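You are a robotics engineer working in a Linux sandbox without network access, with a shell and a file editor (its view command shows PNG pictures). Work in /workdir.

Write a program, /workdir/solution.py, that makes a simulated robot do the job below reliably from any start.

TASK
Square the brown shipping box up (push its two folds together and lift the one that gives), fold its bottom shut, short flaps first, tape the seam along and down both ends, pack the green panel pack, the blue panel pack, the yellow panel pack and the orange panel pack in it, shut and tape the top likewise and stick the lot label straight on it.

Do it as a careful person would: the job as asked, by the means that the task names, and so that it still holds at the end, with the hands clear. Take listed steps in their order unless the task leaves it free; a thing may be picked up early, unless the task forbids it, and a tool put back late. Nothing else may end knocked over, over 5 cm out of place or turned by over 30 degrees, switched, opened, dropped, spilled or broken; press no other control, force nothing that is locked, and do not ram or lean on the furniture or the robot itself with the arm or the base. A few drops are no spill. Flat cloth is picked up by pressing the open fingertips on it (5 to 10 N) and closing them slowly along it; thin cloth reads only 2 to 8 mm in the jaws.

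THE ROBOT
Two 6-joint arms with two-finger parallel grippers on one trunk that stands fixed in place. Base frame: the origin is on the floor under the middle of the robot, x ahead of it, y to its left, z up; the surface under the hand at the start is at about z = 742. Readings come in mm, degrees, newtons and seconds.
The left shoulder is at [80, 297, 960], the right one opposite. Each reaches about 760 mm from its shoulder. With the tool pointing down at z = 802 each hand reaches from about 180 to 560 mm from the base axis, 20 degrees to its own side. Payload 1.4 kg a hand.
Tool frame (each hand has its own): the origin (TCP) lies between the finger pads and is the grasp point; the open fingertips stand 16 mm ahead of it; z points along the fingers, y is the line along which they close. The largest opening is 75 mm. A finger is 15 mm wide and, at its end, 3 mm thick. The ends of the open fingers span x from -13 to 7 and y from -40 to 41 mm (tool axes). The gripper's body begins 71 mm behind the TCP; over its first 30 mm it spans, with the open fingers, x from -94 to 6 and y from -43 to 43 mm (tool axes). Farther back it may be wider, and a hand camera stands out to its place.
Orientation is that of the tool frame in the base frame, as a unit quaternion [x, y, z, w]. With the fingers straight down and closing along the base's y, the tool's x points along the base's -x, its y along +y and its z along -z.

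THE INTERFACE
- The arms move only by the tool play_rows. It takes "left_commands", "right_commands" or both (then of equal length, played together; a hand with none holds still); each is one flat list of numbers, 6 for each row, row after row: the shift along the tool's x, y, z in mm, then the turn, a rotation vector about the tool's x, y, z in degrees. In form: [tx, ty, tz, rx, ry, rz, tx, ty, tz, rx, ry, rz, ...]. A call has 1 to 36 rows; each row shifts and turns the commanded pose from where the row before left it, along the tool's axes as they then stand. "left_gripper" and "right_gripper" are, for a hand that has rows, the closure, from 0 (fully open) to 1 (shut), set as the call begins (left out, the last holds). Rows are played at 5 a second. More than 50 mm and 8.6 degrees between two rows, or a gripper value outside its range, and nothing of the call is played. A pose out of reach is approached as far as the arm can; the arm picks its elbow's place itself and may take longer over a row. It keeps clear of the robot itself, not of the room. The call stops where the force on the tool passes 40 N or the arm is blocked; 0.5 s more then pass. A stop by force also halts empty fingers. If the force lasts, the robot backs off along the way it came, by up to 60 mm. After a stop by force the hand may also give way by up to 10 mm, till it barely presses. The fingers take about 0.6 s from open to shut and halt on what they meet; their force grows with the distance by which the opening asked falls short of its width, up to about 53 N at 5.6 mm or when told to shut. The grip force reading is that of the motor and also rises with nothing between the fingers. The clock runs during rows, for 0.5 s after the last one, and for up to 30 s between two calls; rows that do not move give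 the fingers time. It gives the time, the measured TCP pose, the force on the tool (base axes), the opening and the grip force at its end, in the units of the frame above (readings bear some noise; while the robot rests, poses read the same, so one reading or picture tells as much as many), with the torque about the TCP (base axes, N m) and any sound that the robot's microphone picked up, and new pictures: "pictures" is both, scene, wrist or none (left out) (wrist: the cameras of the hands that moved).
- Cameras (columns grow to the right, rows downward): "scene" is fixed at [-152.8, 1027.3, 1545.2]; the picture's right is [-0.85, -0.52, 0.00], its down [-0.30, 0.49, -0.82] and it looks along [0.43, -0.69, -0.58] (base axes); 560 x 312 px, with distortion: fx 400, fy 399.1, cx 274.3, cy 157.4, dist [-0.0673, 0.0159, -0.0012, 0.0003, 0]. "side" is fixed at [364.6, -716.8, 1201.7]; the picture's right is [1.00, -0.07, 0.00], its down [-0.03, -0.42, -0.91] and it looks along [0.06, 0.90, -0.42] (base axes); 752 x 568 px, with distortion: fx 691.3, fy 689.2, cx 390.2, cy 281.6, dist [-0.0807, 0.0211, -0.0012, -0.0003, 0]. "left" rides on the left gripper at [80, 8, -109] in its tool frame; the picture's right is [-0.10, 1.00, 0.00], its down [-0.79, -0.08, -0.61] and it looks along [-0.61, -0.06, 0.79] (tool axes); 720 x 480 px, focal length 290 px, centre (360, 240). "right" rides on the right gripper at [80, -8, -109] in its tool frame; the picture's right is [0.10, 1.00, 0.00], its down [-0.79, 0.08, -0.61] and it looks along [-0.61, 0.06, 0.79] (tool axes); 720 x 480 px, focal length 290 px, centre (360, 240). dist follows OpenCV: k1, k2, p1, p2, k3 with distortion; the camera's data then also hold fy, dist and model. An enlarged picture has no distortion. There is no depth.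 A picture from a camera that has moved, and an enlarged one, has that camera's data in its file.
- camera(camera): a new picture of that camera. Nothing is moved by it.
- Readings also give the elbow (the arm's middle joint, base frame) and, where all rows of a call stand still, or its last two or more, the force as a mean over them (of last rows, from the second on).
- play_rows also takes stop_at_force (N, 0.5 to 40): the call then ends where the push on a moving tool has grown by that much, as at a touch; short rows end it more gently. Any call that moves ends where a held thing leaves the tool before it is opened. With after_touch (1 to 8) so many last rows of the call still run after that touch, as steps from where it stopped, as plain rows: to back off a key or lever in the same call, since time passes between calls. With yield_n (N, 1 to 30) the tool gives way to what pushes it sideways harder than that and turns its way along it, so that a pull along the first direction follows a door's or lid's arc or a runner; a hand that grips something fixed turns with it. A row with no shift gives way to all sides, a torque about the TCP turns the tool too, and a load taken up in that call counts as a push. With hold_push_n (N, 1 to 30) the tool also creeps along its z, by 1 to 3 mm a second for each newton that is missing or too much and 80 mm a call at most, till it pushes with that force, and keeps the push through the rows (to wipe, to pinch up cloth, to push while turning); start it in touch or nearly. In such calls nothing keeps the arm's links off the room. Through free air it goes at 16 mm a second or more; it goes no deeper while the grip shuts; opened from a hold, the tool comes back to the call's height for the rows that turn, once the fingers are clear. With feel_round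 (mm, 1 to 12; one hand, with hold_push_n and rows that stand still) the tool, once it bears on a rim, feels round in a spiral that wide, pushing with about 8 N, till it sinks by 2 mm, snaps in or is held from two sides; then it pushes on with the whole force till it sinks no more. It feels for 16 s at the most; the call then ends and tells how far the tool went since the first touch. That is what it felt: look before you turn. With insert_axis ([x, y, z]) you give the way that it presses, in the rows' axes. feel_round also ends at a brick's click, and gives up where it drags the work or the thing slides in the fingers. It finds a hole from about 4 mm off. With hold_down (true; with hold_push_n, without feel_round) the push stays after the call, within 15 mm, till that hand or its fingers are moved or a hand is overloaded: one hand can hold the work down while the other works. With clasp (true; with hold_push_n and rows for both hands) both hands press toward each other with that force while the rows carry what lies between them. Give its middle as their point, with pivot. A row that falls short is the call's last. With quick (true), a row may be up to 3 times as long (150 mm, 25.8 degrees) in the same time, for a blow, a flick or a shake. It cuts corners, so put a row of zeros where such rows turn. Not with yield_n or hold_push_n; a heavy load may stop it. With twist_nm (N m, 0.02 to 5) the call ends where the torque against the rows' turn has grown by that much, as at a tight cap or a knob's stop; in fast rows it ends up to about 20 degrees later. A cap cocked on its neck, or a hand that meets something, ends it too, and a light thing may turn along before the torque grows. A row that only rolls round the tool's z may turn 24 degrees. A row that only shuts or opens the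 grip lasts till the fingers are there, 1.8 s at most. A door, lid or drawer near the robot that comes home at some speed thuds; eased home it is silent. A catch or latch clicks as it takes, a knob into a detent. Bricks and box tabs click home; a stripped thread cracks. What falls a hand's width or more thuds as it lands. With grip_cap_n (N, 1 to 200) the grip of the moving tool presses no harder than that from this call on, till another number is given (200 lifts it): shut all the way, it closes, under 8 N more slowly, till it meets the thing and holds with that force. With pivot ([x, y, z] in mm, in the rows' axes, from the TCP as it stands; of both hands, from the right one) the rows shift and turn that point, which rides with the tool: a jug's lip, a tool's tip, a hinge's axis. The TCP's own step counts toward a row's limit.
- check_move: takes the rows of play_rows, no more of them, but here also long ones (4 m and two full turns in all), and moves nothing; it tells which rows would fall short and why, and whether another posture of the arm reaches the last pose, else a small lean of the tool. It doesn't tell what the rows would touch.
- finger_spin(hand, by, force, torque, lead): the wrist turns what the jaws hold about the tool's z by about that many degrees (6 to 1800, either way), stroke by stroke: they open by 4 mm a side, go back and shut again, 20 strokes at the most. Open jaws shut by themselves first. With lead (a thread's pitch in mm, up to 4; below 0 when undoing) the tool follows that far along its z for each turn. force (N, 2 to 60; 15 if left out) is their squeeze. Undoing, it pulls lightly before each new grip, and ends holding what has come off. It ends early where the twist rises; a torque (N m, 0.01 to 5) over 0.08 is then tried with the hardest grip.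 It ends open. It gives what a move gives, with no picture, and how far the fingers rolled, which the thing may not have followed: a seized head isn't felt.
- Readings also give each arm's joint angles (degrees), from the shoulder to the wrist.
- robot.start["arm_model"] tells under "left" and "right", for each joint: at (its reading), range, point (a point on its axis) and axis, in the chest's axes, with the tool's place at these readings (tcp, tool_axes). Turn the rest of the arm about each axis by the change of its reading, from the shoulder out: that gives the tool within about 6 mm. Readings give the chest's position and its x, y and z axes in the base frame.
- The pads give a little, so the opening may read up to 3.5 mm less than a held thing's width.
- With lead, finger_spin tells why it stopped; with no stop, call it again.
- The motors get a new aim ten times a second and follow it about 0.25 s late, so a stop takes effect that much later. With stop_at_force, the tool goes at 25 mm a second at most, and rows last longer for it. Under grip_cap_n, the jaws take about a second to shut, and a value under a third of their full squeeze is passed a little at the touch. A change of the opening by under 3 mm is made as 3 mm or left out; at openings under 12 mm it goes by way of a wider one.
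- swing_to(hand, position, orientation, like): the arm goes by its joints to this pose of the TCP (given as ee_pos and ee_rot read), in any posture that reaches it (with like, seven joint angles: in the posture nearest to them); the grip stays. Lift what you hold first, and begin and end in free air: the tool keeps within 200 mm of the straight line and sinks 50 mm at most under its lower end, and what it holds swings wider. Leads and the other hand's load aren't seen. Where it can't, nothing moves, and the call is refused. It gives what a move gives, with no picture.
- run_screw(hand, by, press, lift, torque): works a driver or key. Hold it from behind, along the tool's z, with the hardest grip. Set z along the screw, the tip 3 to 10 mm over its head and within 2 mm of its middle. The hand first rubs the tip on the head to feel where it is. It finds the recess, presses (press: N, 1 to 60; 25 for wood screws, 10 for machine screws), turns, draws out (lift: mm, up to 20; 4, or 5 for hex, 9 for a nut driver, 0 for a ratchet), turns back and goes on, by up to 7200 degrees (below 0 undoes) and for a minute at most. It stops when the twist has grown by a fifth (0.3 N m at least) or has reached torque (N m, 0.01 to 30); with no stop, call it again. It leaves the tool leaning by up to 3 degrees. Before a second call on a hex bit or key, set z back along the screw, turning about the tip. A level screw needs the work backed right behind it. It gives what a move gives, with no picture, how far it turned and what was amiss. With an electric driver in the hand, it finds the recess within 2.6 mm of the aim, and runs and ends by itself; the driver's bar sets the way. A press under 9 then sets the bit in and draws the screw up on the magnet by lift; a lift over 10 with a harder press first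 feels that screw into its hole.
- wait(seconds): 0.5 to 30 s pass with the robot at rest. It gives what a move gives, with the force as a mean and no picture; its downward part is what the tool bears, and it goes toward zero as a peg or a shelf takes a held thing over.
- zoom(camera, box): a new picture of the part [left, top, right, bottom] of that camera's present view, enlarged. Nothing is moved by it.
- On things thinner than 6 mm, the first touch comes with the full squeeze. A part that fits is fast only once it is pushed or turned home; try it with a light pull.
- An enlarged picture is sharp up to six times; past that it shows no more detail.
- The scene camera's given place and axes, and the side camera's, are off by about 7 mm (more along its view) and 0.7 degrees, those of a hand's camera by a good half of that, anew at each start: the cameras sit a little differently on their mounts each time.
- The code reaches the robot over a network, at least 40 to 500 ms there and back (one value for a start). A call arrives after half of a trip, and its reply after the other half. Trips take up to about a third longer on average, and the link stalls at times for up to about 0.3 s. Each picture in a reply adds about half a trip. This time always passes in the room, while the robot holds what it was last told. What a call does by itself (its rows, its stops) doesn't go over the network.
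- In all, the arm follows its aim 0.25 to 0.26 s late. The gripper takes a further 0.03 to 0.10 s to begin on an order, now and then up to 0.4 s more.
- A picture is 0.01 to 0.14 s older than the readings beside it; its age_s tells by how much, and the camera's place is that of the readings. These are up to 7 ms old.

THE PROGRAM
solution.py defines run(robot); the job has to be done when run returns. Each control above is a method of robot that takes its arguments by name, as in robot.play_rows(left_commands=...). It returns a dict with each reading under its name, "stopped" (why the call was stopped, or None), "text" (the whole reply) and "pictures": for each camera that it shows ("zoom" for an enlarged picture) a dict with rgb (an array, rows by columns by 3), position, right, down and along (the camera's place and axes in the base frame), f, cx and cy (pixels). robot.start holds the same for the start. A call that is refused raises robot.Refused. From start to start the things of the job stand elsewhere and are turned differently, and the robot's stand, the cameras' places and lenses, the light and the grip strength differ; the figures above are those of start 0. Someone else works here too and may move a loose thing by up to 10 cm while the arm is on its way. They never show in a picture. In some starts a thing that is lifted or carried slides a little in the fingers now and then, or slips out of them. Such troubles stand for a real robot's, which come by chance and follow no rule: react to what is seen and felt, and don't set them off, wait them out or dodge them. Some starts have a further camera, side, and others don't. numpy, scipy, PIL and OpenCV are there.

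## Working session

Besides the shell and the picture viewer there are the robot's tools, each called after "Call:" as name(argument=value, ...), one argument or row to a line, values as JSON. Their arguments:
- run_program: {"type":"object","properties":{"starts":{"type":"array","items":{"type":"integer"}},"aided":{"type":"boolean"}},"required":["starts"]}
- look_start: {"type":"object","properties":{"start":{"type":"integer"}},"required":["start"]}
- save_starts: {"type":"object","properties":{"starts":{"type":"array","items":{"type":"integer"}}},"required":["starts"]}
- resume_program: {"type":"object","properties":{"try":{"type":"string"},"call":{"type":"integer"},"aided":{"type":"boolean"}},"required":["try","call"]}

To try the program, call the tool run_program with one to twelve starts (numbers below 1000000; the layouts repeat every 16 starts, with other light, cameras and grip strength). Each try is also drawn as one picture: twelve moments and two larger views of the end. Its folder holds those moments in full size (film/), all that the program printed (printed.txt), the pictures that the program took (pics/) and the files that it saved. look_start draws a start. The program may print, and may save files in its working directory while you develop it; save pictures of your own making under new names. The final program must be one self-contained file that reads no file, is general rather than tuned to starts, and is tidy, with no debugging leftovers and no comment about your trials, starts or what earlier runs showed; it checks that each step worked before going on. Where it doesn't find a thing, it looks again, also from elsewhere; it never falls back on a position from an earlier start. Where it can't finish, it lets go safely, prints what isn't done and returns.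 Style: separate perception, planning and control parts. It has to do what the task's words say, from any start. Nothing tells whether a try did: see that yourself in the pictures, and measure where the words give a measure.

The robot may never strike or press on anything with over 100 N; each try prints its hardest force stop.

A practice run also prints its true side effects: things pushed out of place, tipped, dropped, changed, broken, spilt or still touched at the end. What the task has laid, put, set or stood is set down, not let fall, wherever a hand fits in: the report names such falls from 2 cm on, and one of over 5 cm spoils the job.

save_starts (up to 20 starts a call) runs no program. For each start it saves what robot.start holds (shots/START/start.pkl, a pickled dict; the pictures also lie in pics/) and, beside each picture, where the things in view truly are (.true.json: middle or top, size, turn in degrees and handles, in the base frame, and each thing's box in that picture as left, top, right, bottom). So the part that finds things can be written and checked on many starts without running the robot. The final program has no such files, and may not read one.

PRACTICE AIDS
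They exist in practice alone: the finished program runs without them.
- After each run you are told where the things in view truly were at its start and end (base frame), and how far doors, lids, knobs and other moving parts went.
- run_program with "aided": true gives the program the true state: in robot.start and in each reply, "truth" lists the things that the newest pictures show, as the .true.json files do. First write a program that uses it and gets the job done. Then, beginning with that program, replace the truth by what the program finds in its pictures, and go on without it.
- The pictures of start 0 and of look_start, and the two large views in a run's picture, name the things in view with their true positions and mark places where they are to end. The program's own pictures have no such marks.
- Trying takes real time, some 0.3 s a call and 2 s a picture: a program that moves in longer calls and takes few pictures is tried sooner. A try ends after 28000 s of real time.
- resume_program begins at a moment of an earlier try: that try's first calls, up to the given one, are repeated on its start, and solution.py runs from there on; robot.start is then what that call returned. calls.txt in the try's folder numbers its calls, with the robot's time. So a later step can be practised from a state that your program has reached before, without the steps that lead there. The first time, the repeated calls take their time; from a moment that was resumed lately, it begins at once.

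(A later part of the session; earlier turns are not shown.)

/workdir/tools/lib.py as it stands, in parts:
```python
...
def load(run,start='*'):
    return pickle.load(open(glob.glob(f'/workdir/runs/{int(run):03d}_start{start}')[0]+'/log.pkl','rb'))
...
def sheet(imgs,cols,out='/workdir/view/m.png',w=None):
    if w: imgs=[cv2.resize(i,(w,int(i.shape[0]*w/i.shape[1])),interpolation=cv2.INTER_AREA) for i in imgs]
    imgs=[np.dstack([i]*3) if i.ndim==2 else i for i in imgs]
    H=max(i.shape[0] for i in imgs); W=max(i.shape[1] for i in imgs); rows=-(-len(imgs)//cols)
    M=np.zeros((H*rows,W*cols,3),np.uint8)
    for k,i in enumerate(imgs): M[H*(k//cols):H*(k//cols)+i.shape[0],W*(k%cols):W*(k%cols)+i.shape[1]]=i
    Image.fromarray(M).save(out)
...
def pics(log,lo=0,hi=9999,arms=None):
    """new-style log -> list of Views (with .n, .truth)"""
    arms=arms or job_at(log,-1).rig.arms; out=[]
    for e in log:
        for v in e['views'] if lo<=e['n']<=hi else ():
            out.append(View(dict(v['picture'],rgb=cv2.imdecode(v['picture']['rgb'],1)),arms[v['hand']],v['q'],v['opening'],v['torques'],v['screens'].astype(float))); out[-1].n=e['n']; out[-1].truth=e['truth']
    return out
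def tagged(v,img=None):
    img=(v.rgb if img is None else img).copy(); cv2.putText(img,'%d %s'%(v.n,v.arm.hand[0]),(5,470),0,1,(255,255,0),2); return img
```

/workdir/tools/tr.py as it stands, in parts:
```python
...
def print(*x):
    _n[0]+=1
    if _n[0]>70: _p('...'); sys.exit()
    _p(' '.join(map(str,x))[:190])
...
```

```bash
cd /workdir && cat src/45_fitting.py src/30_view.py; cat tools/lib.py | head -80
```

```text
# ======================================================================================
# Perception: fitting shapes to coloured outlines
# ======================================================================================

ON_TABLE = vec(60, 60, 1.5, 0, 0, 30)       # how far a thing may have shifted and turned, in its own axes


class Sighting:
    """A fitted pose and joints, the share and length of the outline that agree with them, and their uncertainty."""

    def __init__(self, pose, joints, share, length, doubt):
        self.pose, self.joints, self.share, self.length, self.doubt = pose, joints, share, length, doubt

    def sound(self, share=.6, doubt=3.0):
        return self.share >= share and self.doubt <= doubt and self.length > 100


def outline_samples(view, parts, known):
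    """Points on the visible outline of a union of convex parts: their weights on the corners, and the mm that each stands for."""
    pixels, depths = view.project(np.vstack(parts))
    starts = np.cumsum([0] + [len(part) for part in parts])
    hulls = [start + cv2.convexHull(pixels[start:end].astype(np.float32), returnPoints=False)[:, 0]
             for start, end in zip(starts, starts[1:]) if depths[start:end].min() > 10]
    covered = np.zeros_like(known)
    weights, lengths = [np.zeros((0, len(pixels)))], []
    for hull in hulls:
        cv2.fillConvexPoly(covered, np.round(np.clip(pixels[hull], -9000, 9000)).astype(np.int32), 1)
        for i, j in zip(hull, np.roll(hull, 1)):
            length = np.linalg.norm(pixels[i] - pixels[j]) * np.sqrt(depths[i] * depths[j]) / view.f
            count = int(np.clip(length / 7, 1, 16))
            part = (np.arange(count) + .5) / count
            weights.append(np.zeros((count, len(pixels))))
            weights[-1][:, i], weights[-1][:, j] = part, 1 - part
            lengths += [length / count] * count
    weights = np.vstack(weights)
    seen = view.sample(known * (1 - cv2.erode(covered, np.ones((5, 5)))), weights @ np.vstack(parts)) > .9
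    return weights[seen], np.array(lengths)[seen]


def fit_shape(shape, views, guess, spread=ON_TABLE, scales=(25, 15, 8, 5, 3, 2, 1.5, 1.5), tolerance=3):
    """Moves a shape from a guessed pose until its outlines lie on those in the views."""
    spreads = np.r_[spread, shape.spreads]
    basis = np.diag(spreads)[spreads > 0]

    def placed(state):
        change = state @ basis
        pose, joints = guess @ Pose(change[:3], from_rotvec(change[3:6])), shape.joints + change[6:]
        return pose, joints, {colour: [pose @ part for part in parts] for colour, parts in shape.layers(*joints).items()}

    state, probe = np.zeros(len(basis)), np.diag(.4 / spreads[spreads > 0])
    for scale in scales:
        variants = [placed(state + change)[2] for change in np.vstack([0 * state, probe])]
        misses, lengths = [], []
        for colour, parts in variants[0].items():
            corners = np.array([np.vstack(variant[colour]) for variant in variants])
            for view in views:
                distance, known = view.outline(colour)
                weights, length = outline_samples(view, parts, known)
                misses.append(view.sample(distance, weights @ corners) * view.project(weights @ corners[0])[1] / view.f)
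                lengths.append(length)
        misses, lengths = np.hstack(misses), np.concatenate(lengths)
        slopes = (misses[1:] - misses[0]) / np.diag(probe)[:, None]
        weighted = slopes * lengths / 30 / (1 + (misses[0] / scale) ** 2) ** 2 / (scale / 1.5) ** 2
        covariance = np.linalg.inv(weighted @ slopes.T + np.eye(len(state)))
        state = state - covariance @ (weighted @ misses[0] + state)
    agreeing = lengths @ (np.abs(misses[0]) < tolerance)
    doubt = np.sqrt(np.diag(basis.T @ covariance @ basis)[:6].max())
    return Sighting(*placed(state)[:2], agreeing / max(lengths.sum(), 1), agreeing, doubt)


class Chart:
    """A top view of the table's reachable part, as a grid of cells."""

    CELL, ORIGIN, CELLS = 4.0, vec(80, -900), (200, 450)

    @classmethod
    def points(cls, z):
        cells = np.moveaxis(np.indices(cls.CELLS), 0, -1)
        return np.dstack([cls.ORIGIN + cls.CELL * cells, np.full(cls.CELLS, z)])

    @classmethod
    def votes(cls, views, colour, z):
        """For each cell at this height, from -1 to 1, how far the views agree that it has this colour."""
        points = cls.points(z)
        total, count = 0, .3
        for view in views:
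            known = view.known(colour)
            total += view.sample(known * (2 * view.masks[colour].astype(np.float32) - 1), points)
            count += view.sample(known, points)
        return total / count


def likely_poses(shape, views, z, yaws, count=9):
    """The places on the table where a shape's top view matches the colours best."""
    layers = shape.layers(*shape.joints)
    reach = int(max(np.linalg.norm(np.vstack(parts)[:, :2], axis=1).max() for parts in layers.values()) / Chart.CELL) + 5
    scores = np.zeros((len(yaws),) + Chart.CELLS, np.float32)
    for weight, (colour, parts) in zip((1, .6), layers.items()):
        low, high = np.percentile(parts[0][:, 2], (0, 100)) + z
        votes = np.min([Chart.votes(views, colour, height) for height in ((low, high) if high - low > 90 else (high,))], axis=0)
        for score, yaw in zip(scores, yaws):
            inside = np.zeros((2 * reach + 1,) * 2, np.float32)
            for part in parts:
                cells = (flat_pose((0, 0, 0), yaw) @ part)[:, 1::-1] / Chart.CELL + reach
                cv2.fillConvexPoly(inside, cv2.convexHull(np.round(cells).astype(np.int32)), 1)
            rim = cv2.dilate(inside, np.ones((7, 7))) - inside
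            score += weight * cv2.filter2D(votes, -1, inside / inside.sum() - rim / rim.sum(), borderType=cv2.BORDER_CONSTANT)
    poses = []
    for _ in range(count):
        k, i, j = np.unravel_index(scores.argmax(), scores.shape)
        poses.append(flat_pose((*(Chart.ORIGIN + Chart.CELL * vec(i, j)), z), yaws[k]))
        scores[:, max(i - 6, 0):i + 7, max(j - 6, 0):j + 7] = -9
    return poses


def best_sighting(sightings):
    return max(sightings, key=lambda s: s.share * min(1, 3 / s.doubt) * s.length ** .2)


def search_shape(shape, views, z, yaws, guesses=()):
    """Finds a shape anywhere on the table."""
    sightings = []
    for pose in [at_height(guess, z) for guess in guesses] + likely_poses(shape, views, z, yaws):
        sightings.append(fit_shape(shape, views, pose))
        sighting = best_sighting(sightings)
        if len(sightings) >= len(guesses) + 3 and sighting.sound(.75):
            break
    return best_sighting([sighting, fit_shape(shape, views, sighting.pose)])


# ======================================================================================
# Perception: pictures
# ======================================================================================


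def strips(mask, filling):
    """The narrow pieces of a mask that are mostly made up of another mask."""
    narrow = cv2.morphologyEx(mask.astype(np.uint8), cv2.MORPH_TOPHAT, np.ones((55, 55)))
    narrow = cv2.morphologyEx(narrow, cv2.MORPH_OPEN, np.ones((3, 3)))
    pieces = cv2.connectedComponents(narrow, connectivity=4)[1]
    return narrow * (np.bincount(pieces.ravel(), filling.ravel()) > .6 * np.bincount(pieces.ravel()))[pieces]


class View:
    """A hand camera's picture, placed where that camera truly was; `screens` are spheres that may hide the scene."""

    def __init__(self, picture, arm, q, opening, torques, screens):
        self.rgb, self.arm, self.q, self.opening, self.torques = picture['rgb'], arm, q, opening, torques
        self.f, self.centre = picture['f'], vec(picture['cx'], picture['cy']) - .5
        self.read = Pose(picture['position'], axes(picture['along'], picture['right']))
        self.screens, self.outlines = screens, {}
        self.place()

    def place(self):
        """Applies the arm's present calibration."""
        self.tool = self.arm.correction(self.q, self.torques) @ self.read @ CAMERA_MOUNT[self.arm.hand].inv()
        self.pose = self.tool @ self.arm.mount()

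    def project(self, points):
        """Pixels and depths of points."""
        d = (np.asarray(points, float) - self.pose.p) @ self.pose.R
        return self.centre + self.f * d[..., :2] / np.maximum(d[..., 2:], 1), d[..., 2]

    def rays(self, pixels):
        xy = (np.asarray(pixels, float) - self.centre) / self.f
        d = np.concatenate([xy, np.ones_like(xy[..., :1])], -1) @ self.pose.R.T
        return d / np.linalg.norm(d, axis=-1, keepdims=True)

    def sample(self, image, points):
        """An image's values at the places where these points show; 0 outside the picture."""
        pixels, depths = self.project(points)
        return map_coordinates(image, np.moveaxis(pixels, -1, 0)[::-1], np.float32, order=1) * (depths > 20)

    @cached_property
    def clear(self):
        """Mask of the pixels that the robot itself does not cover."""
        mask = np.ones(self.rgb.shape[:2], np.uint8)
        finger = np.array([(11, -2, 19), (11, 7, 19), (-14, -2, 19), (-14, 7, 19),
                           (-94, -2, -66), (9, -2, -66), (9, 26, -66), (-94, 26, -66)]) + EY * self.opening / 2
        for part in (finger, finger * (1, -1, 1), cuboid((106, 104, 65), (-43, 0, -92.5))):
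            pixels = self.project(self.tool @ part)[0]
            cv2.fillConvexPoly(mask, cv2.convexHull(np.clip(pixels, -9000, 9000).astype(np.int32)), 0)
        offsets = self.screens[:, :3] - self.pose.p
        tangents = np.sqrt(np.maximum((offsets ** 2).sum(1) - (self.screens[:, 3] + 8) ** 2, 0))
        pixels = np.dstack(np.meshgrid(np.arange(3, mask.shape[1], 6), np.arange(3, mask.shape[0], 6)))
        return mask * cv2.resize((self.rays(pixels) @ offsets.T < tangents).all(2).astype(np.uint8), mask.shape[::-1])

    @cached_property
    def tints(self):
        """Logarithms of red over green, of green over blue, and of green over the gripper's grey."""
        light = np.log(cv2.GaussianBlur(self.rgb, (3, 3), .6) / self.arm.grey + .07).astype(np.float32)
        return light[..., 0] - light[..., 1], light[..., 1] - light[..., 2], light[..., 1]

    @cached_property
    def masks(self):
        """The pixels of each colour."""
        a, b, light = self.tints
        table = (a < -.22) & (b > -.02) & (b < .4)
        neutral = (np.abs(a) < .14) & (np.abs(b) < .15)
        masks = {'table': table, 'neutral': neutral, 'white': neutral & (light >= 1.05),
                 'label on green': strips(~table, neutral),
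                 'green': table & (light > np.median(light[table]) + .17) if table.any() else table,
                 'card': (a > .07) & (a < .34) & (b > .17) & (b < .56), 'red': (a > .27) & (b < np.minimum(a - .18, .4)),
                 'orange': (a > .28) & (a < .85) & (b >= .5), 'yellow': (a > -.2) & (a <= .28) & (b >= .56), 'blue': (a < -.3) & (b < -.17)}
        masks = {name: mask.astype(np.uint8) for name, mask in masks.items()}
        for name in ('card', 'neutral'):
            masks[name] = cv2.morphologyEx(masks[name], cv2.MORPH_CLOSE, np.ones((3, 3)))
        labels = cv2.morphologyEx(masks['white'], cv2.MORPH_CLOSE, np.ones((3, 3)))
        cv2.drawContours(masks['white'], cv2.findContours(labels, cv2.RETR_EXTERNAL, cv2.CHAIN_APPROX_NONE)[0], -1, 1, -1)
        return {name: cv2.medianBlur(mask, 3) for name, mask in masks.items()}

    def known(self, colour):
        """Mask of the pixels that tell whether a thing of this colour is there, and not behind another."""
        hiding = ('red', 'orange', 'yellow', 'blue') if colour == 'card' else ('card',) if colour in PACK_COLOURS else ()
        hidden = sum((self.masks[name] for name in hiding), np.zeros_like(self.clear))
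        return self.clear * (cv2.dilate(cv2.erode(hidden, np.ones((3, 3))), np.ones((7, 7))) == 0)

    def outline(self, colour):
        """Each pixel's distance outside this colour's outline, and the mask of the pixels that count."""
        if colour not in self.outlines:
            mask, known = self.masks[colour], self.known(colour)
            outside, inside = (np.minimum(cv2.distanceTransform(1 - side * known, cv2.DIST_L2, 5), 500) for side in (mask, 1 - mask))
            distance = cv2.GaussianBlur(outside - inside + mask - np.float32(.5), (3, 3), .8)
            self.outlines[colour] = distance, cv2.erode(known, np.ones((7, 7)), borderValue=0)
        return self.outlines[colour]


# offline helpers: exec the src modules, load logs, build Views
import glob,pickle,sys,os,json,time
for _f in sorted(glob.glob('/workdir/src/*.py')): exec(compile(open(_f).read(),_f,'exec'))
np.set_printoptions(precision=1, suppress=True, linewidth=200)
from PIL import Image
def load(run,start='*'):
    return pickle.load(open(glob.glob(f'/workdir/runs/{int(run):03d}_start{start}')[0]+'/log.pkl','rb'))
def arms_of(errors):
    arms={h:Arm(h) for h in HANDS}
    for h in HANDS: arms[h].errors=np.array(errors[h],float)
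    return arms
def views_of(log,arms=None):
    """{call: View} for hand pictures and their zooms"""
    arms=arms or arms_of(log[-1]['errors']); out={}; last=None
    for k,e in enumerate(log):
        if 'left_joint angles' in e: last=e
        elif last is None: last=e['read']
        for c,p in (e.get('pictures') or {}).items():
            h=c if c in HANDS else None
            if c=='zoom':
                h=[h for h in HANDS if np.linalg.norm(np.array(p['position'])-last[h+'_ee_pos'])<150]; h=h[0] if h else None
            if h: out[(e.get('n',k),c)]=View(p,arms[h],np.array(last[h+'_joint angles'])[[0,1,3,4,5,6]],last[h+'_width'])
    for a in arms.values():
        g=[v.rgb[400:450,200:500].mean((0,1)) for (n,c),v in out.items() if v.arm is a and c!='zoom']
        if g: a.grey=np.mean(g,0)
    return out
def ortho(view,frame,xr,yr,res=.5):
    xs=np.arange(*xr,res); ys=np.arange(yr[1],yr[0],-res); X,Y=np.meshgrid(xs,ys)
    px,d=view.project(frame@np.stack([X,Y,0*X],-1)); px[d<5]=-10
    return cv2.remap(view.rgb,px.astype(np.float32),None,cv2.INTER_LINEAR)
def grid(img,xr,yr,res=.5,step=20):
    img=img.copy()
    for x in range(int(np.ceil(xr[0]/step))*step,int(xr[1]),step):
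        c=int((x-xr[0])/res); img[::3,c]=(0,255,255); cv2.putText(img,str(x),(c+1,10),0,.33,(255,255,0))
    for y in range(int(np.ceil(yr[0]/step))*step,int(yr[1]),step):
        r=int((yr[1]-y)/res)-1; img[r,::3]=(0,255,255); cv2.putText(img,str(y),(0,r-1),0,.33,(255,255,0))
    return img
def sheet(imgs,cols,out='/workdir/view/m.png',w=None):
    if w: imgs=[cv2.resize(i,(w,int(i.shape[0]*w/i.shape[1])),interpolation=cv2.INTER_AREA) for i in imgs]
    imgs=[np.dstack([i]*3) if i.ndim==2 else i for i in imgs]
    H=max(i.shape[0] for i in imgs); W=max(i.shape[1] for i in imgs); rows=-(-len(imgs)//cols)
    M=np.zeros((H*rows,W*cols,3),np.uint8)
    for k,i in enumerate(imgs): M[H*(k//cols):H*(k//cols)+i.shape[0],W*(k%cols):W*(k%cols)+i.shape[1]]=i
    Image.fromarray(M).save(out)
def triangulate(pairs):
    A=np.zeros((3,3)); b=np.zeros(3)
    for v,px in pairs:
        d=v.rays(px); P=np.eye(3)-np.outer(d,d); A+=P; b+=P@v.pose.p
    p=np.linalg.solve(A,b); return p,[round(float(np.linalg.norm(v.project(p)[0]-px)),1) for v,px in pairs]
def draw(view,shape,s,img=None,col=(255,0,255)):
    img=view.rgb.copy() if img is None else img
    for parts in shape.layers(*s.joints).values():
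        for p in parts:
            px,d=view.project(s.pose@p)
            if d.min()>10: cv2.polylines(img,[cv2.convexHull(np.round(px*8).astype(np.int32))],True,col,1,cv2.LINE_AA,3)
    return img
MC=dict(table=(0,70,40),neutral=(110,110,110),green=(0,255,0),card=(200,160,110),red=(255,0,0),orange=(255,128,0),yellow=(255,255,0),blue=(0,80,255),white=(255,255,255))
def classes(v):
    im=np.zeros_like(v.rgb)
    for k,c in MC.items(): im[v.masks[k]>0]=c
    im[v.clear==0]//=3; return im
import io,zlib
class Spy: pass
def thaw(b,reading=None):
    class U(pickle.Unpickler):
        def persistent_load(s,n): return reading if n=='<reading>' else None if n[0]=='<' else globals()[n]
    return U(io.BytesIO(zlib.decompress(b))).load()
def entry(log,n): return [e for e in log if e['n']==n][0] if n>=0 else log[n]
def job_at(log,n): e=entry(log,n); return thaw(e['job'],e)
def pics(log,lo=0,hi=9999,arms=None):
    """new-style log -> list of Views (with .n, .truth)"""
    arms=arms or job_at(log,-1).rig.arms; out=[]
    for e in log:
        for v in e['views'] if lo<=e['n']<=hi else ():
            out.append(View(dict(v['picture'],rgb=cv2.imdecode(v['picture']['rgb'],1)),arms[v['hand']],v['q'],v['opening'],v['torques'],v['screens'].astype(float))); out[-1].n=e['n']; out[-1].truth=e['truth']
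    return out
def tagged(v,img=None):
    img=(v.rgb if img is None else img).copy(); cv2.putText(img,'%d %s'%(v.n,v.arm.hand[0]),(5,470),0,1,(255,255,0),2); return img
```

```bash
cd /workdir && cat tools/sub.py; cat runs/083_start110/printed.txt | cut -c1-220 | tail -30; python3 tools/tr.py 83 110 590 612 -t gun | cut -c1-230
```

```text
def sub(p,a,b):
    import glob
    p=glob.glob('/workdir/src/%s*'%p)[0] if '/' not in p else p; s=open(p).read(); assert s.count(a)==1,(p,s.count(a),a); open(p,'w').write(s.replace(a,b))
def swap(p,start,end,new):
    """replace from `start` up to (not including) `end`"""
    import glob
    p=glob.glob('/workdir/src/%s*'%p)[0] if '/' not in p else p; s=open(p).read(); assert s.count(start)==1,(p,s.count(start),start); a=s.index(start); b=s.index(end,a+1) if end else len(s); open(p,'w').write(s[:a]+new+s[b:])
[62] Trying again: the grip on the yellow panel pack missed.
[79] Trying again: a move was stopped in row 4 (right hand): the held thing left the tool.
[436] Trying again: a move was stopped in row 7 (right hand): the held thing left the tool.
[599] Trying again: a move was stopped in row 28 (right hand): the held thing left the tool.
[653] Trying again: the tape gun is not to be seen.
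[706] Trying again: the tape gun is not to be seen.
[759] Trying again: the tape gun is not to be seen.
[812] Trying again: the tape gun is not to be seen.
[865] EXC step 11 Setback('the tape gun is not to be seen')
[865] ['run:2574', 'persist:1871', 'tape:2357', 'locate:1980', 'find:1940']
590 1013s take>check_load>look R   gun(406,-476,769)y-104 t0
591 1013s tape>take>check_load    
       load True [44.  0. -6.]
592 1016s tape>take R   gun(407,-475,822)y-104 t0
593 1018s tape R   gun(406,-476,913)y-104 t1
595 1018s tape>check_gun>check_load    
       load True [43.6  0.1 -6.8]
598 1020s tape>see_box>watch_box    
       see box [390.7 -37.3 845.4] -47.6 [-2.6 74.5 78.  52.6 49.3] share 0.95 doubt 1.59 | need hold the box for taping 18.61
599 1028s lay_tape>go>travel R    stopped:stopped in row 28 (right hand): the held thing left the tool; the comm
       PRINT Trying again: a move was stopped in row 28 (right hand): the held thing left the tool.
605 1036s box_on_spot>see_box>watch_box    
       see box [381.6 -26.5 845.3] -50.7 [-2.  76.5 76.7 52.8 49.6] share 0.99 doubt 0.51
```

```bash
cd /workdir && ls runs/083_start110/ runs/083_start110/film | head -40; cat dev/x2.py
```

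```text
runs/083_start110/:
calls.txt
film
film.png
log.pkl
pics
printed.txt
solution.py

runs/083_start110/film:
00_0s.png
01_1036s.png
02_1113s.png
03_1167s.png
04_1192s.png
05_1220s.png
06_1248s.png
07_1264s.png
08_1276s.png
09_1288s.png
10_1300s.png
11_1309s.png
def peek(cam='scene',at=(394,-40,930),half=75):
    p=SPY.camera(camera=cam)['pictures'][cam]
    d=np.array(at)-p['position']; z=d@p['along']; c=p['cx']+p['f']*(d@p['right'])/z; r=p['cy']+p['f']*(d@p['down'])/z
    h=p['f']*half*3/z
    SPY.zoom(camera=cam,box=[int(c-h),int(r-h*.8),int(c+h),int(r+h*.8)])
def main(job):
    rig=job.rig; box=job.scene['box'].pose
    peek()
    steady = need(*job.plan.steadying(box, rig.loads['right']), 'hold the box for taping').steps
    rig.move('left', seam_hold(box), seam_hold(box, 30), step=12)
    peek()
    say('grip',rig.loads['right'].grip.p, to_rotvec(rig.loads['right'].grip.R@WORK_GRIP.R.T))
    g=seen_grip(rig.loads['right'].thing, rig.loads['right'].grip, *rig.look('right')); say('now',g and (g.p,to_rotvec(g.R@WORK_GRIP.R.T)))
    global ROWS_PER_CALL
    ROWS_PER_CALL=5
    _tap(Rig,'call',lambda r,*a,**k:peek())
    rig.travel('left', steady[0], job.scene.blocks(), 0)
```

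```bash
cd /workdir && python3 - <<'E'
exec(open('tools/lib.py').read())
log=load(83,110)
vs=pics(log,596,655)
print([(v.n,v.arm.hand[0]) for v in vs])
for v in vs[:12]:
    t=[x for x in (v.truth or []) if 'gun' in str(x)[:60]] if isinstance(v.truth,list) else {k:x for k,x in v.truth.items() if 'gun' in k}
    print(v.n,str(t)[:300])
im=[np.array(Image.open('runs/083_start110/film/%s'%f).convert('RGB')) for f in ('01_1036s.png','11_1309s.png')]
sheet(im+[tagged(v) for v in vs[:10]],3,w=520)
E
```

```text
[(597, 'l'), (604, 'l'), (604, 'r'), (607, 'l'), (610, 'r'), (613, 'l'), (616, 'r'), (619, 'l'), (622, 'r'), (625, 'l'), (628, 'r'), (631, 'l'), (634, 'r'), (637, 'l'), (640, 'r'), (643, 'l'), (646, 'r'), (649, 'l'), (652, 'r')]
597 {'red tape gun': {'name': 'red tape gun', 'centre': [401.0, -571.0, 912.0], 'size': [307.0, 125.0, 58.0], 'yaw': -104.0, 'tilt': 1, 'foot_top_z': [882.0, 943.0], 'handles': [[406.0, -476.0, 913.0]]}}
604 {'red tape gun': {'name': 'red tape gun', 'centre': [401.0, -571.0, 912.0], 'size': [307.0, 125.0, 58.0], 'yaw': -104.0, 'tilt': 1, 'foot_top_z': [882.0, 943.0], 'handles': [[406.0, -476.0, 913.0]]}}
604 {'red tape gun': {'name': 'red tape gun', 'centre': [401.0, -571.0, 912.0], 'size': [307.0, 125.0, 58.0], 'yaw': -104.0, 'tilt': 1, 'foot_top_z': [882.0, 943.0], 'handles': [[406.0, -476.0, 913.0]]}}
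607 {'red tape gun': {'name': 'red tape gun', 'centre': [401.0, -571.0, 912.0], 'size': [307.0, 125.0, 58.0], 'yaw': -104.0, 'tilt': 1, 'foot_top_z': [882.0, 943.0], 'handles': [[406.0, -476.0, 913.0]]}}
610 {'red tape gun': {'name': 'red tape gun', 'centre': [401.0, -571.0, 912.0], 'size': [307.0, 125.0, 58.0], 'yaw': -104.0, 'tilt': 1, 'foot_top_z': [882.0, 943.0], 'handles': [[406.0, -476.0, 913.0]]}}
613 {'red tape gun': {'name': 'red tape gun', 'centre': [401.0, -571.0, 912.0], 'size': [307.0, 125.0, 58.0], 'yaw': -104.0, 'tilt': 1, 'foot_top_z': [882.0, 943.0], 'handles': [[406.0, -476.0, 913.0]]}}
616 {'red tape gun': {'name': 'red tape gun', 'centre': [613.0, -380.0, 767.0], 'size': [307.0, 125.0, 58.0], 'yaw': 147.0, 'tilt': 176, 'foot_top_z': [728.0, 807.0], 'handles': [[683.0, -445.0, 761.0]]}}
619 {'red tape gun': {'name': 'red tape gun', 'centre': [613.0, -380.0, 767.0], 'size': [307.0, 125.0, 58.0], 'yaw': 147.0, 'tilt': 176, 'foot_top_z': [727.0, 807.0], 'handles': [[682.0, -446.0, 761.0]]}}
622 {'red tape gun': {'name': 'red tape gun', 'centre': [613.0, -380.0, 767.0], 'size': [307.0, 125.0, 58.0], 'yaw': 147.0, 'tilt': 176, 'foot_top_z': [727.0, 807.0], 'handles': [[682.0, -446.0, 761.0]]}}
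625 {'red tape gun': {'name': 'red tape gun', 'centre': [613.0, -380.0, 767.0], 'size': [307.0, 125.0, 58.0], 'yaw': 147.0, 'tilt': 176, 'foot_top_z': [727.0, 807.0], 'handles': [[682.0, -446.0, 761.0]]}}
628 {'red tape gun': {'name': 'red tape gun', 'centre': [613.0, -380.0, 767.0], 'size': [307.0, 125.0, 58.0], 'yaw': 147.0, 'tilt': 176, 'foot_top_z': [727.0, 807.0], 'handles': [[682.0, -446.0, 761.0]]}}
631 {'red tape gun': {'name': 'red tape gun', 'centre': [613.0, -380.0, 767.0], 'size': [307.0, 125.0, 58.0], 'yaw': 147.0, 'tilt': 176, 'foot_top_z': [727.0, 807.0], 'handles': [[682.0, -446.0, 761.0]]}}
```

View /workdir/view/m.png

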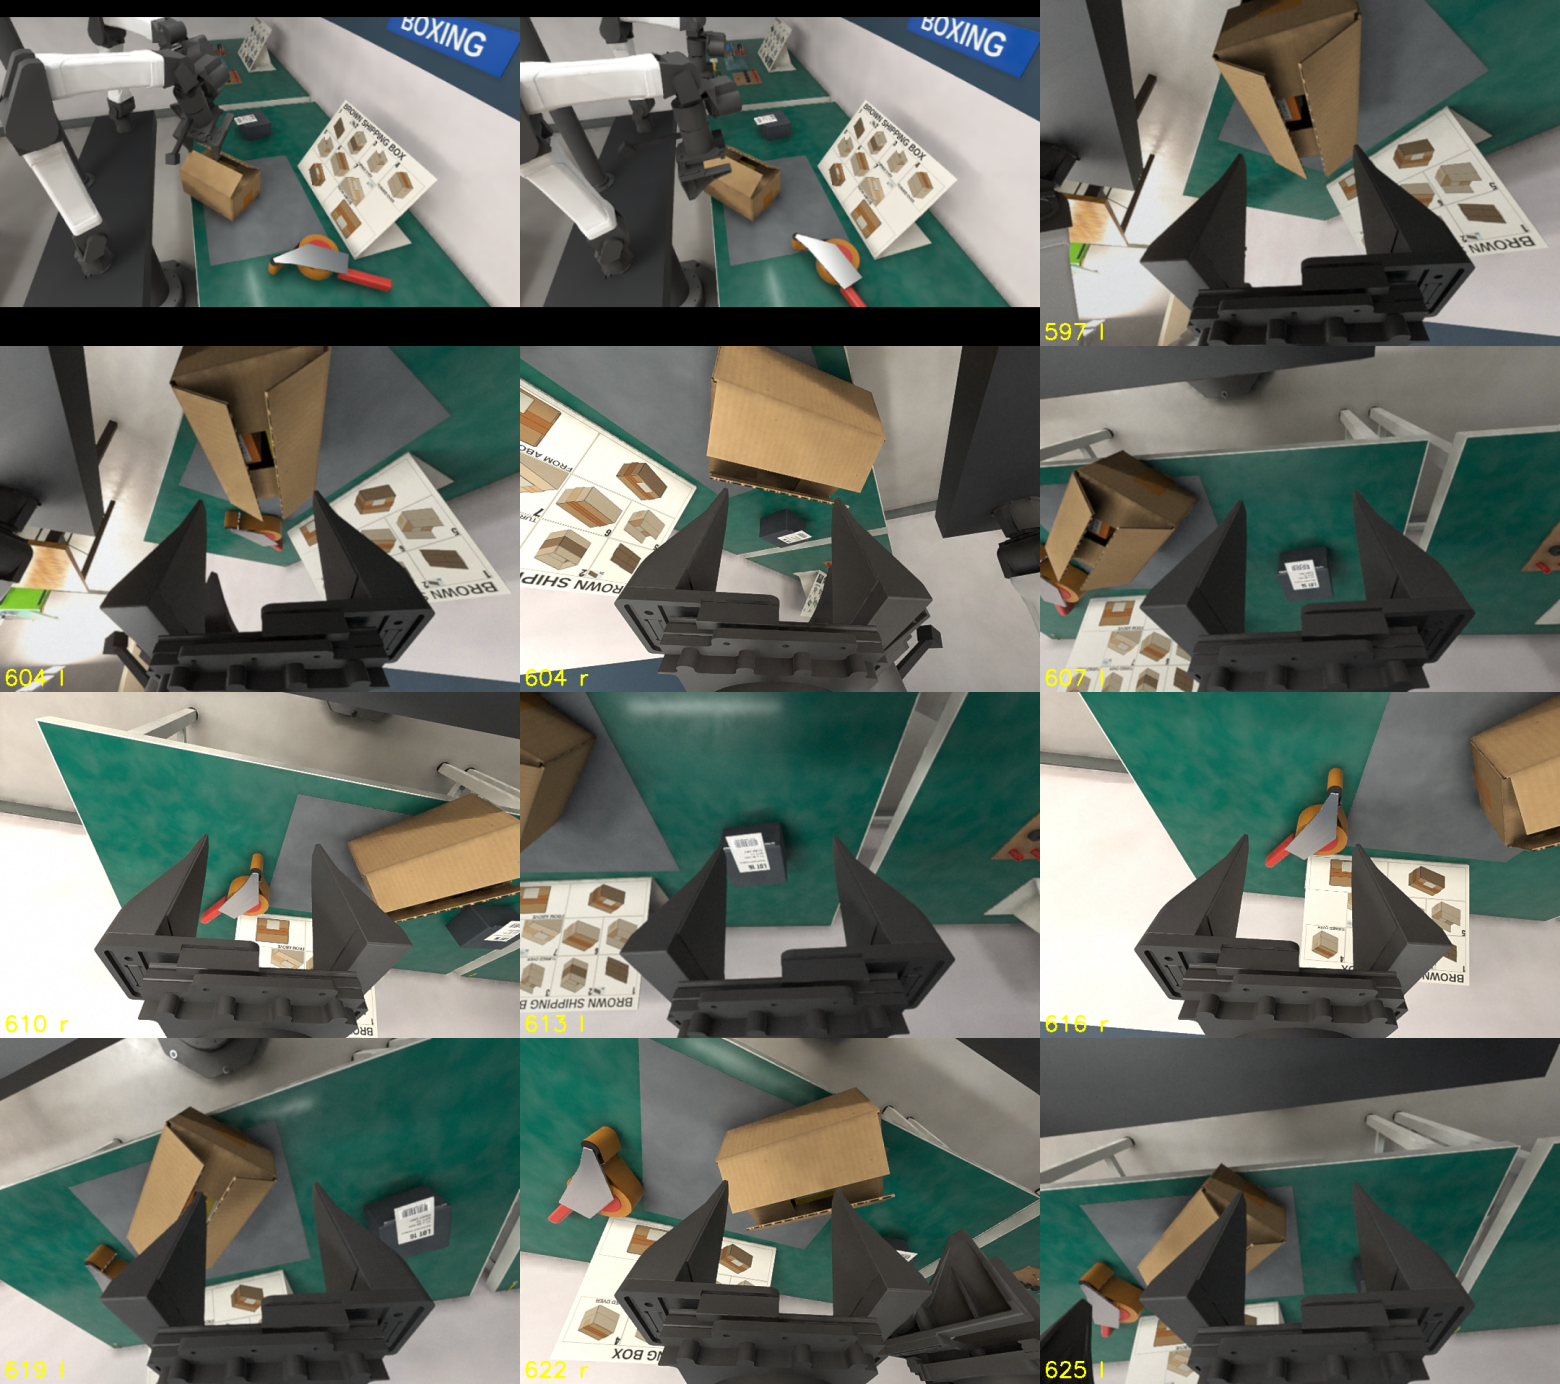

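```bash
cd /workdir; cat runs/083_start103/printed.txt | cut -c1-200 | tail -12; python3 tools/tr.py 83 103 @1 -t box | cut -c1-250 | tail -60
```

```text
[170] Trying again: there is no room or reach to stand the box up.
[184] Trying again: there is no room or reach to stand the box up.
[198] Trying again: there is no room or reach to stand the box up.
[212] Trying again: there is no room or reach to stand the box up.
[226] Trying again: there is no room or reach to stand the box up.
[240] EXC step 2 Setback('there is no room or reach to stand the box up')
[240] ['persist:1871', 'stand_up:2196', 'move_box:2203', 'w:2551', 'need:1371']
       see green [315.7 170.7 781.2] 102.8 [] share 1.0 doubt 0.4
       see blue [549.   85.4 778.8] 170.5 [] share 0.96 doubt 0.52
       see yellow [ 387.4 -401.   782.1] 52.5 [] share 0.98 doubt 0.57
       see orange [ 596.9 -417.   779.9] 137.5 [] share 0.77 doubt 0.67
       need work on the box 1.68
       STEP 1 square the box up
39 97s face>go>travel L cpu19  
42 100s square>see_box>watch_box    
       see box [358.5 -90.1 742.4] -82.4 [2.1] share 0.88 doubt 0.65 | need grip the blue panel pack 14.93
45 106s move_pack>take_pack>take    
       see blue [547.5  85.4 779.7] 170.4 [] share 1.0 doubt 1.05
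53 117s take_pack>take>check_load    
       load True [ 6.5 -0.5 -6. ]
54 120s move_pack>take_pack>take L   
       need put the blue panel pack aside 20.0
57 125s move_pack>set_down>check_load    
       load True [ 5.2 -0.9 -6.4]
64 134s make_room>move_pack>set_down    
       see blue [498.3 358.7 779.8] -170.9 [] share 1.0 doubt 0.95 | need grip the yellow panel pack 20.0
67 140s move_pack>take_pack>take    
       see yellow [ 386.3 -402.2  779.6] 53.4 [] share 1.0 doubt 1.26
75 151s take_pack>take>check_load    
       load True [ 2.8  0.3 -5.3]
76 154s move_pack>take_pack>take R   
       need put the yellow panel pack aside 20.0
79 159s move_pack>set_down>check_load    
       load True [ 2.5  0.4 -5.1]
86 168s make_room>move_pack>set_down    
       see yellow [ 380.4 -440.9  780. ] 156.3 [] share 1.0 doubt 1.13
90 174s lay_sleeve_out>perform>confirm_box    
       conf [359.2 -90.1 743.8] -82.5 [1.4] share 1.0 doubt 0.45
91 184s square>lay_sleeve_out>perform LR   box(414,-100,744)y-104 t0 w2 B0/-0/0/0 T0/-0/0/0
96 190s lay_sleeve_out>see_box>watch_box    
       see box [ 409.9 -102.9  742.9] -103.6 [1.4] share 0.88 doubt 0.72
101 199s square>part_folds>confirm_box    
       conf [406.6 -99.1 743.6] -103.1 [2.2] share 1.0 doubt 1.09
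103 205s square>part_folds>feel_height R   
       ov right -1.66
107 211s square>part_folds LR   box(413,-101,744)y-104 t0 w2 B0/-0/0/0 T0/-0/0/0
108 213s square>part_folds LR   box(413,-102,744)y-104 t0 w2 B0/-0/0/0 T0/-0/0/0
       ov left 2.31 | ov right 4.17
109 218s square>part_folds LR   box(413,-100,762)y-104 t9 w5 B0/-0/0/0 T0/-0/0/0
       ov left 2.35 | ov right -7.2
110 220s square>part_folds LR   box(412,-102,744)y-104 t0 w34 B-0/-0/0/-0 T0/-0/0/0
       ov left 3.44 | ov right 8.3
111 222s square>part_folds LR   box(412,-98,745)y-104 t1 w60 B-0/-0/0/-0 T0/-0/0/0
112 227s square>part_folds LR   box(412,-99,744)y-103 t0 w20 B-0/-0/0/-0 T0/-0/0/0
117 233s square>see_box>watch_box    
       see box [ 408.3 -100.   743.9] -102.7 [18.5] share 0.9 doubt 0.69
121 240s square>raise_fold>confirm_box    
       conf [411.6 -99.9 744.8] -104.6 [18.4] share 1.0 doubt 1.07
122 244s square>raise_fold LR   box(412,-99,744)y-103 t0 w19 B-0/-0/0/-0 T0/-0/0/0
124 251s square>raise_fold LR   box(410,-92,744)y-103 t0 w72 B-0/-0/0/-0 T0/-0/0/0
126 255s square>raise_fold LR   box(410,-92,745)y-103 t1 w106 B-0/-0/0/-0 T0/-0/0/0
127 259s square>raise_fold L   box(410,-92,744)y-103 t0 w105 B-0/-0/0/-0 T0/-0/0/0
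128 263s square>raise_fold R   box(406,-109,744)y-103 t0 w135 B-0/-0/0/-0 T0/-0/0/0
129 270s square>raise_fold R   box(409,-100,744)y-103 t0 w87 B-0/-0/0/-0 T0/-0/0/0
133 276s square>see_box>watch_box    
       see box [407.5 -99.6 741.9] -102.7 [87.5] share 0.87 doubt 0.48 | STEP 2 stand it bottom up
...
```

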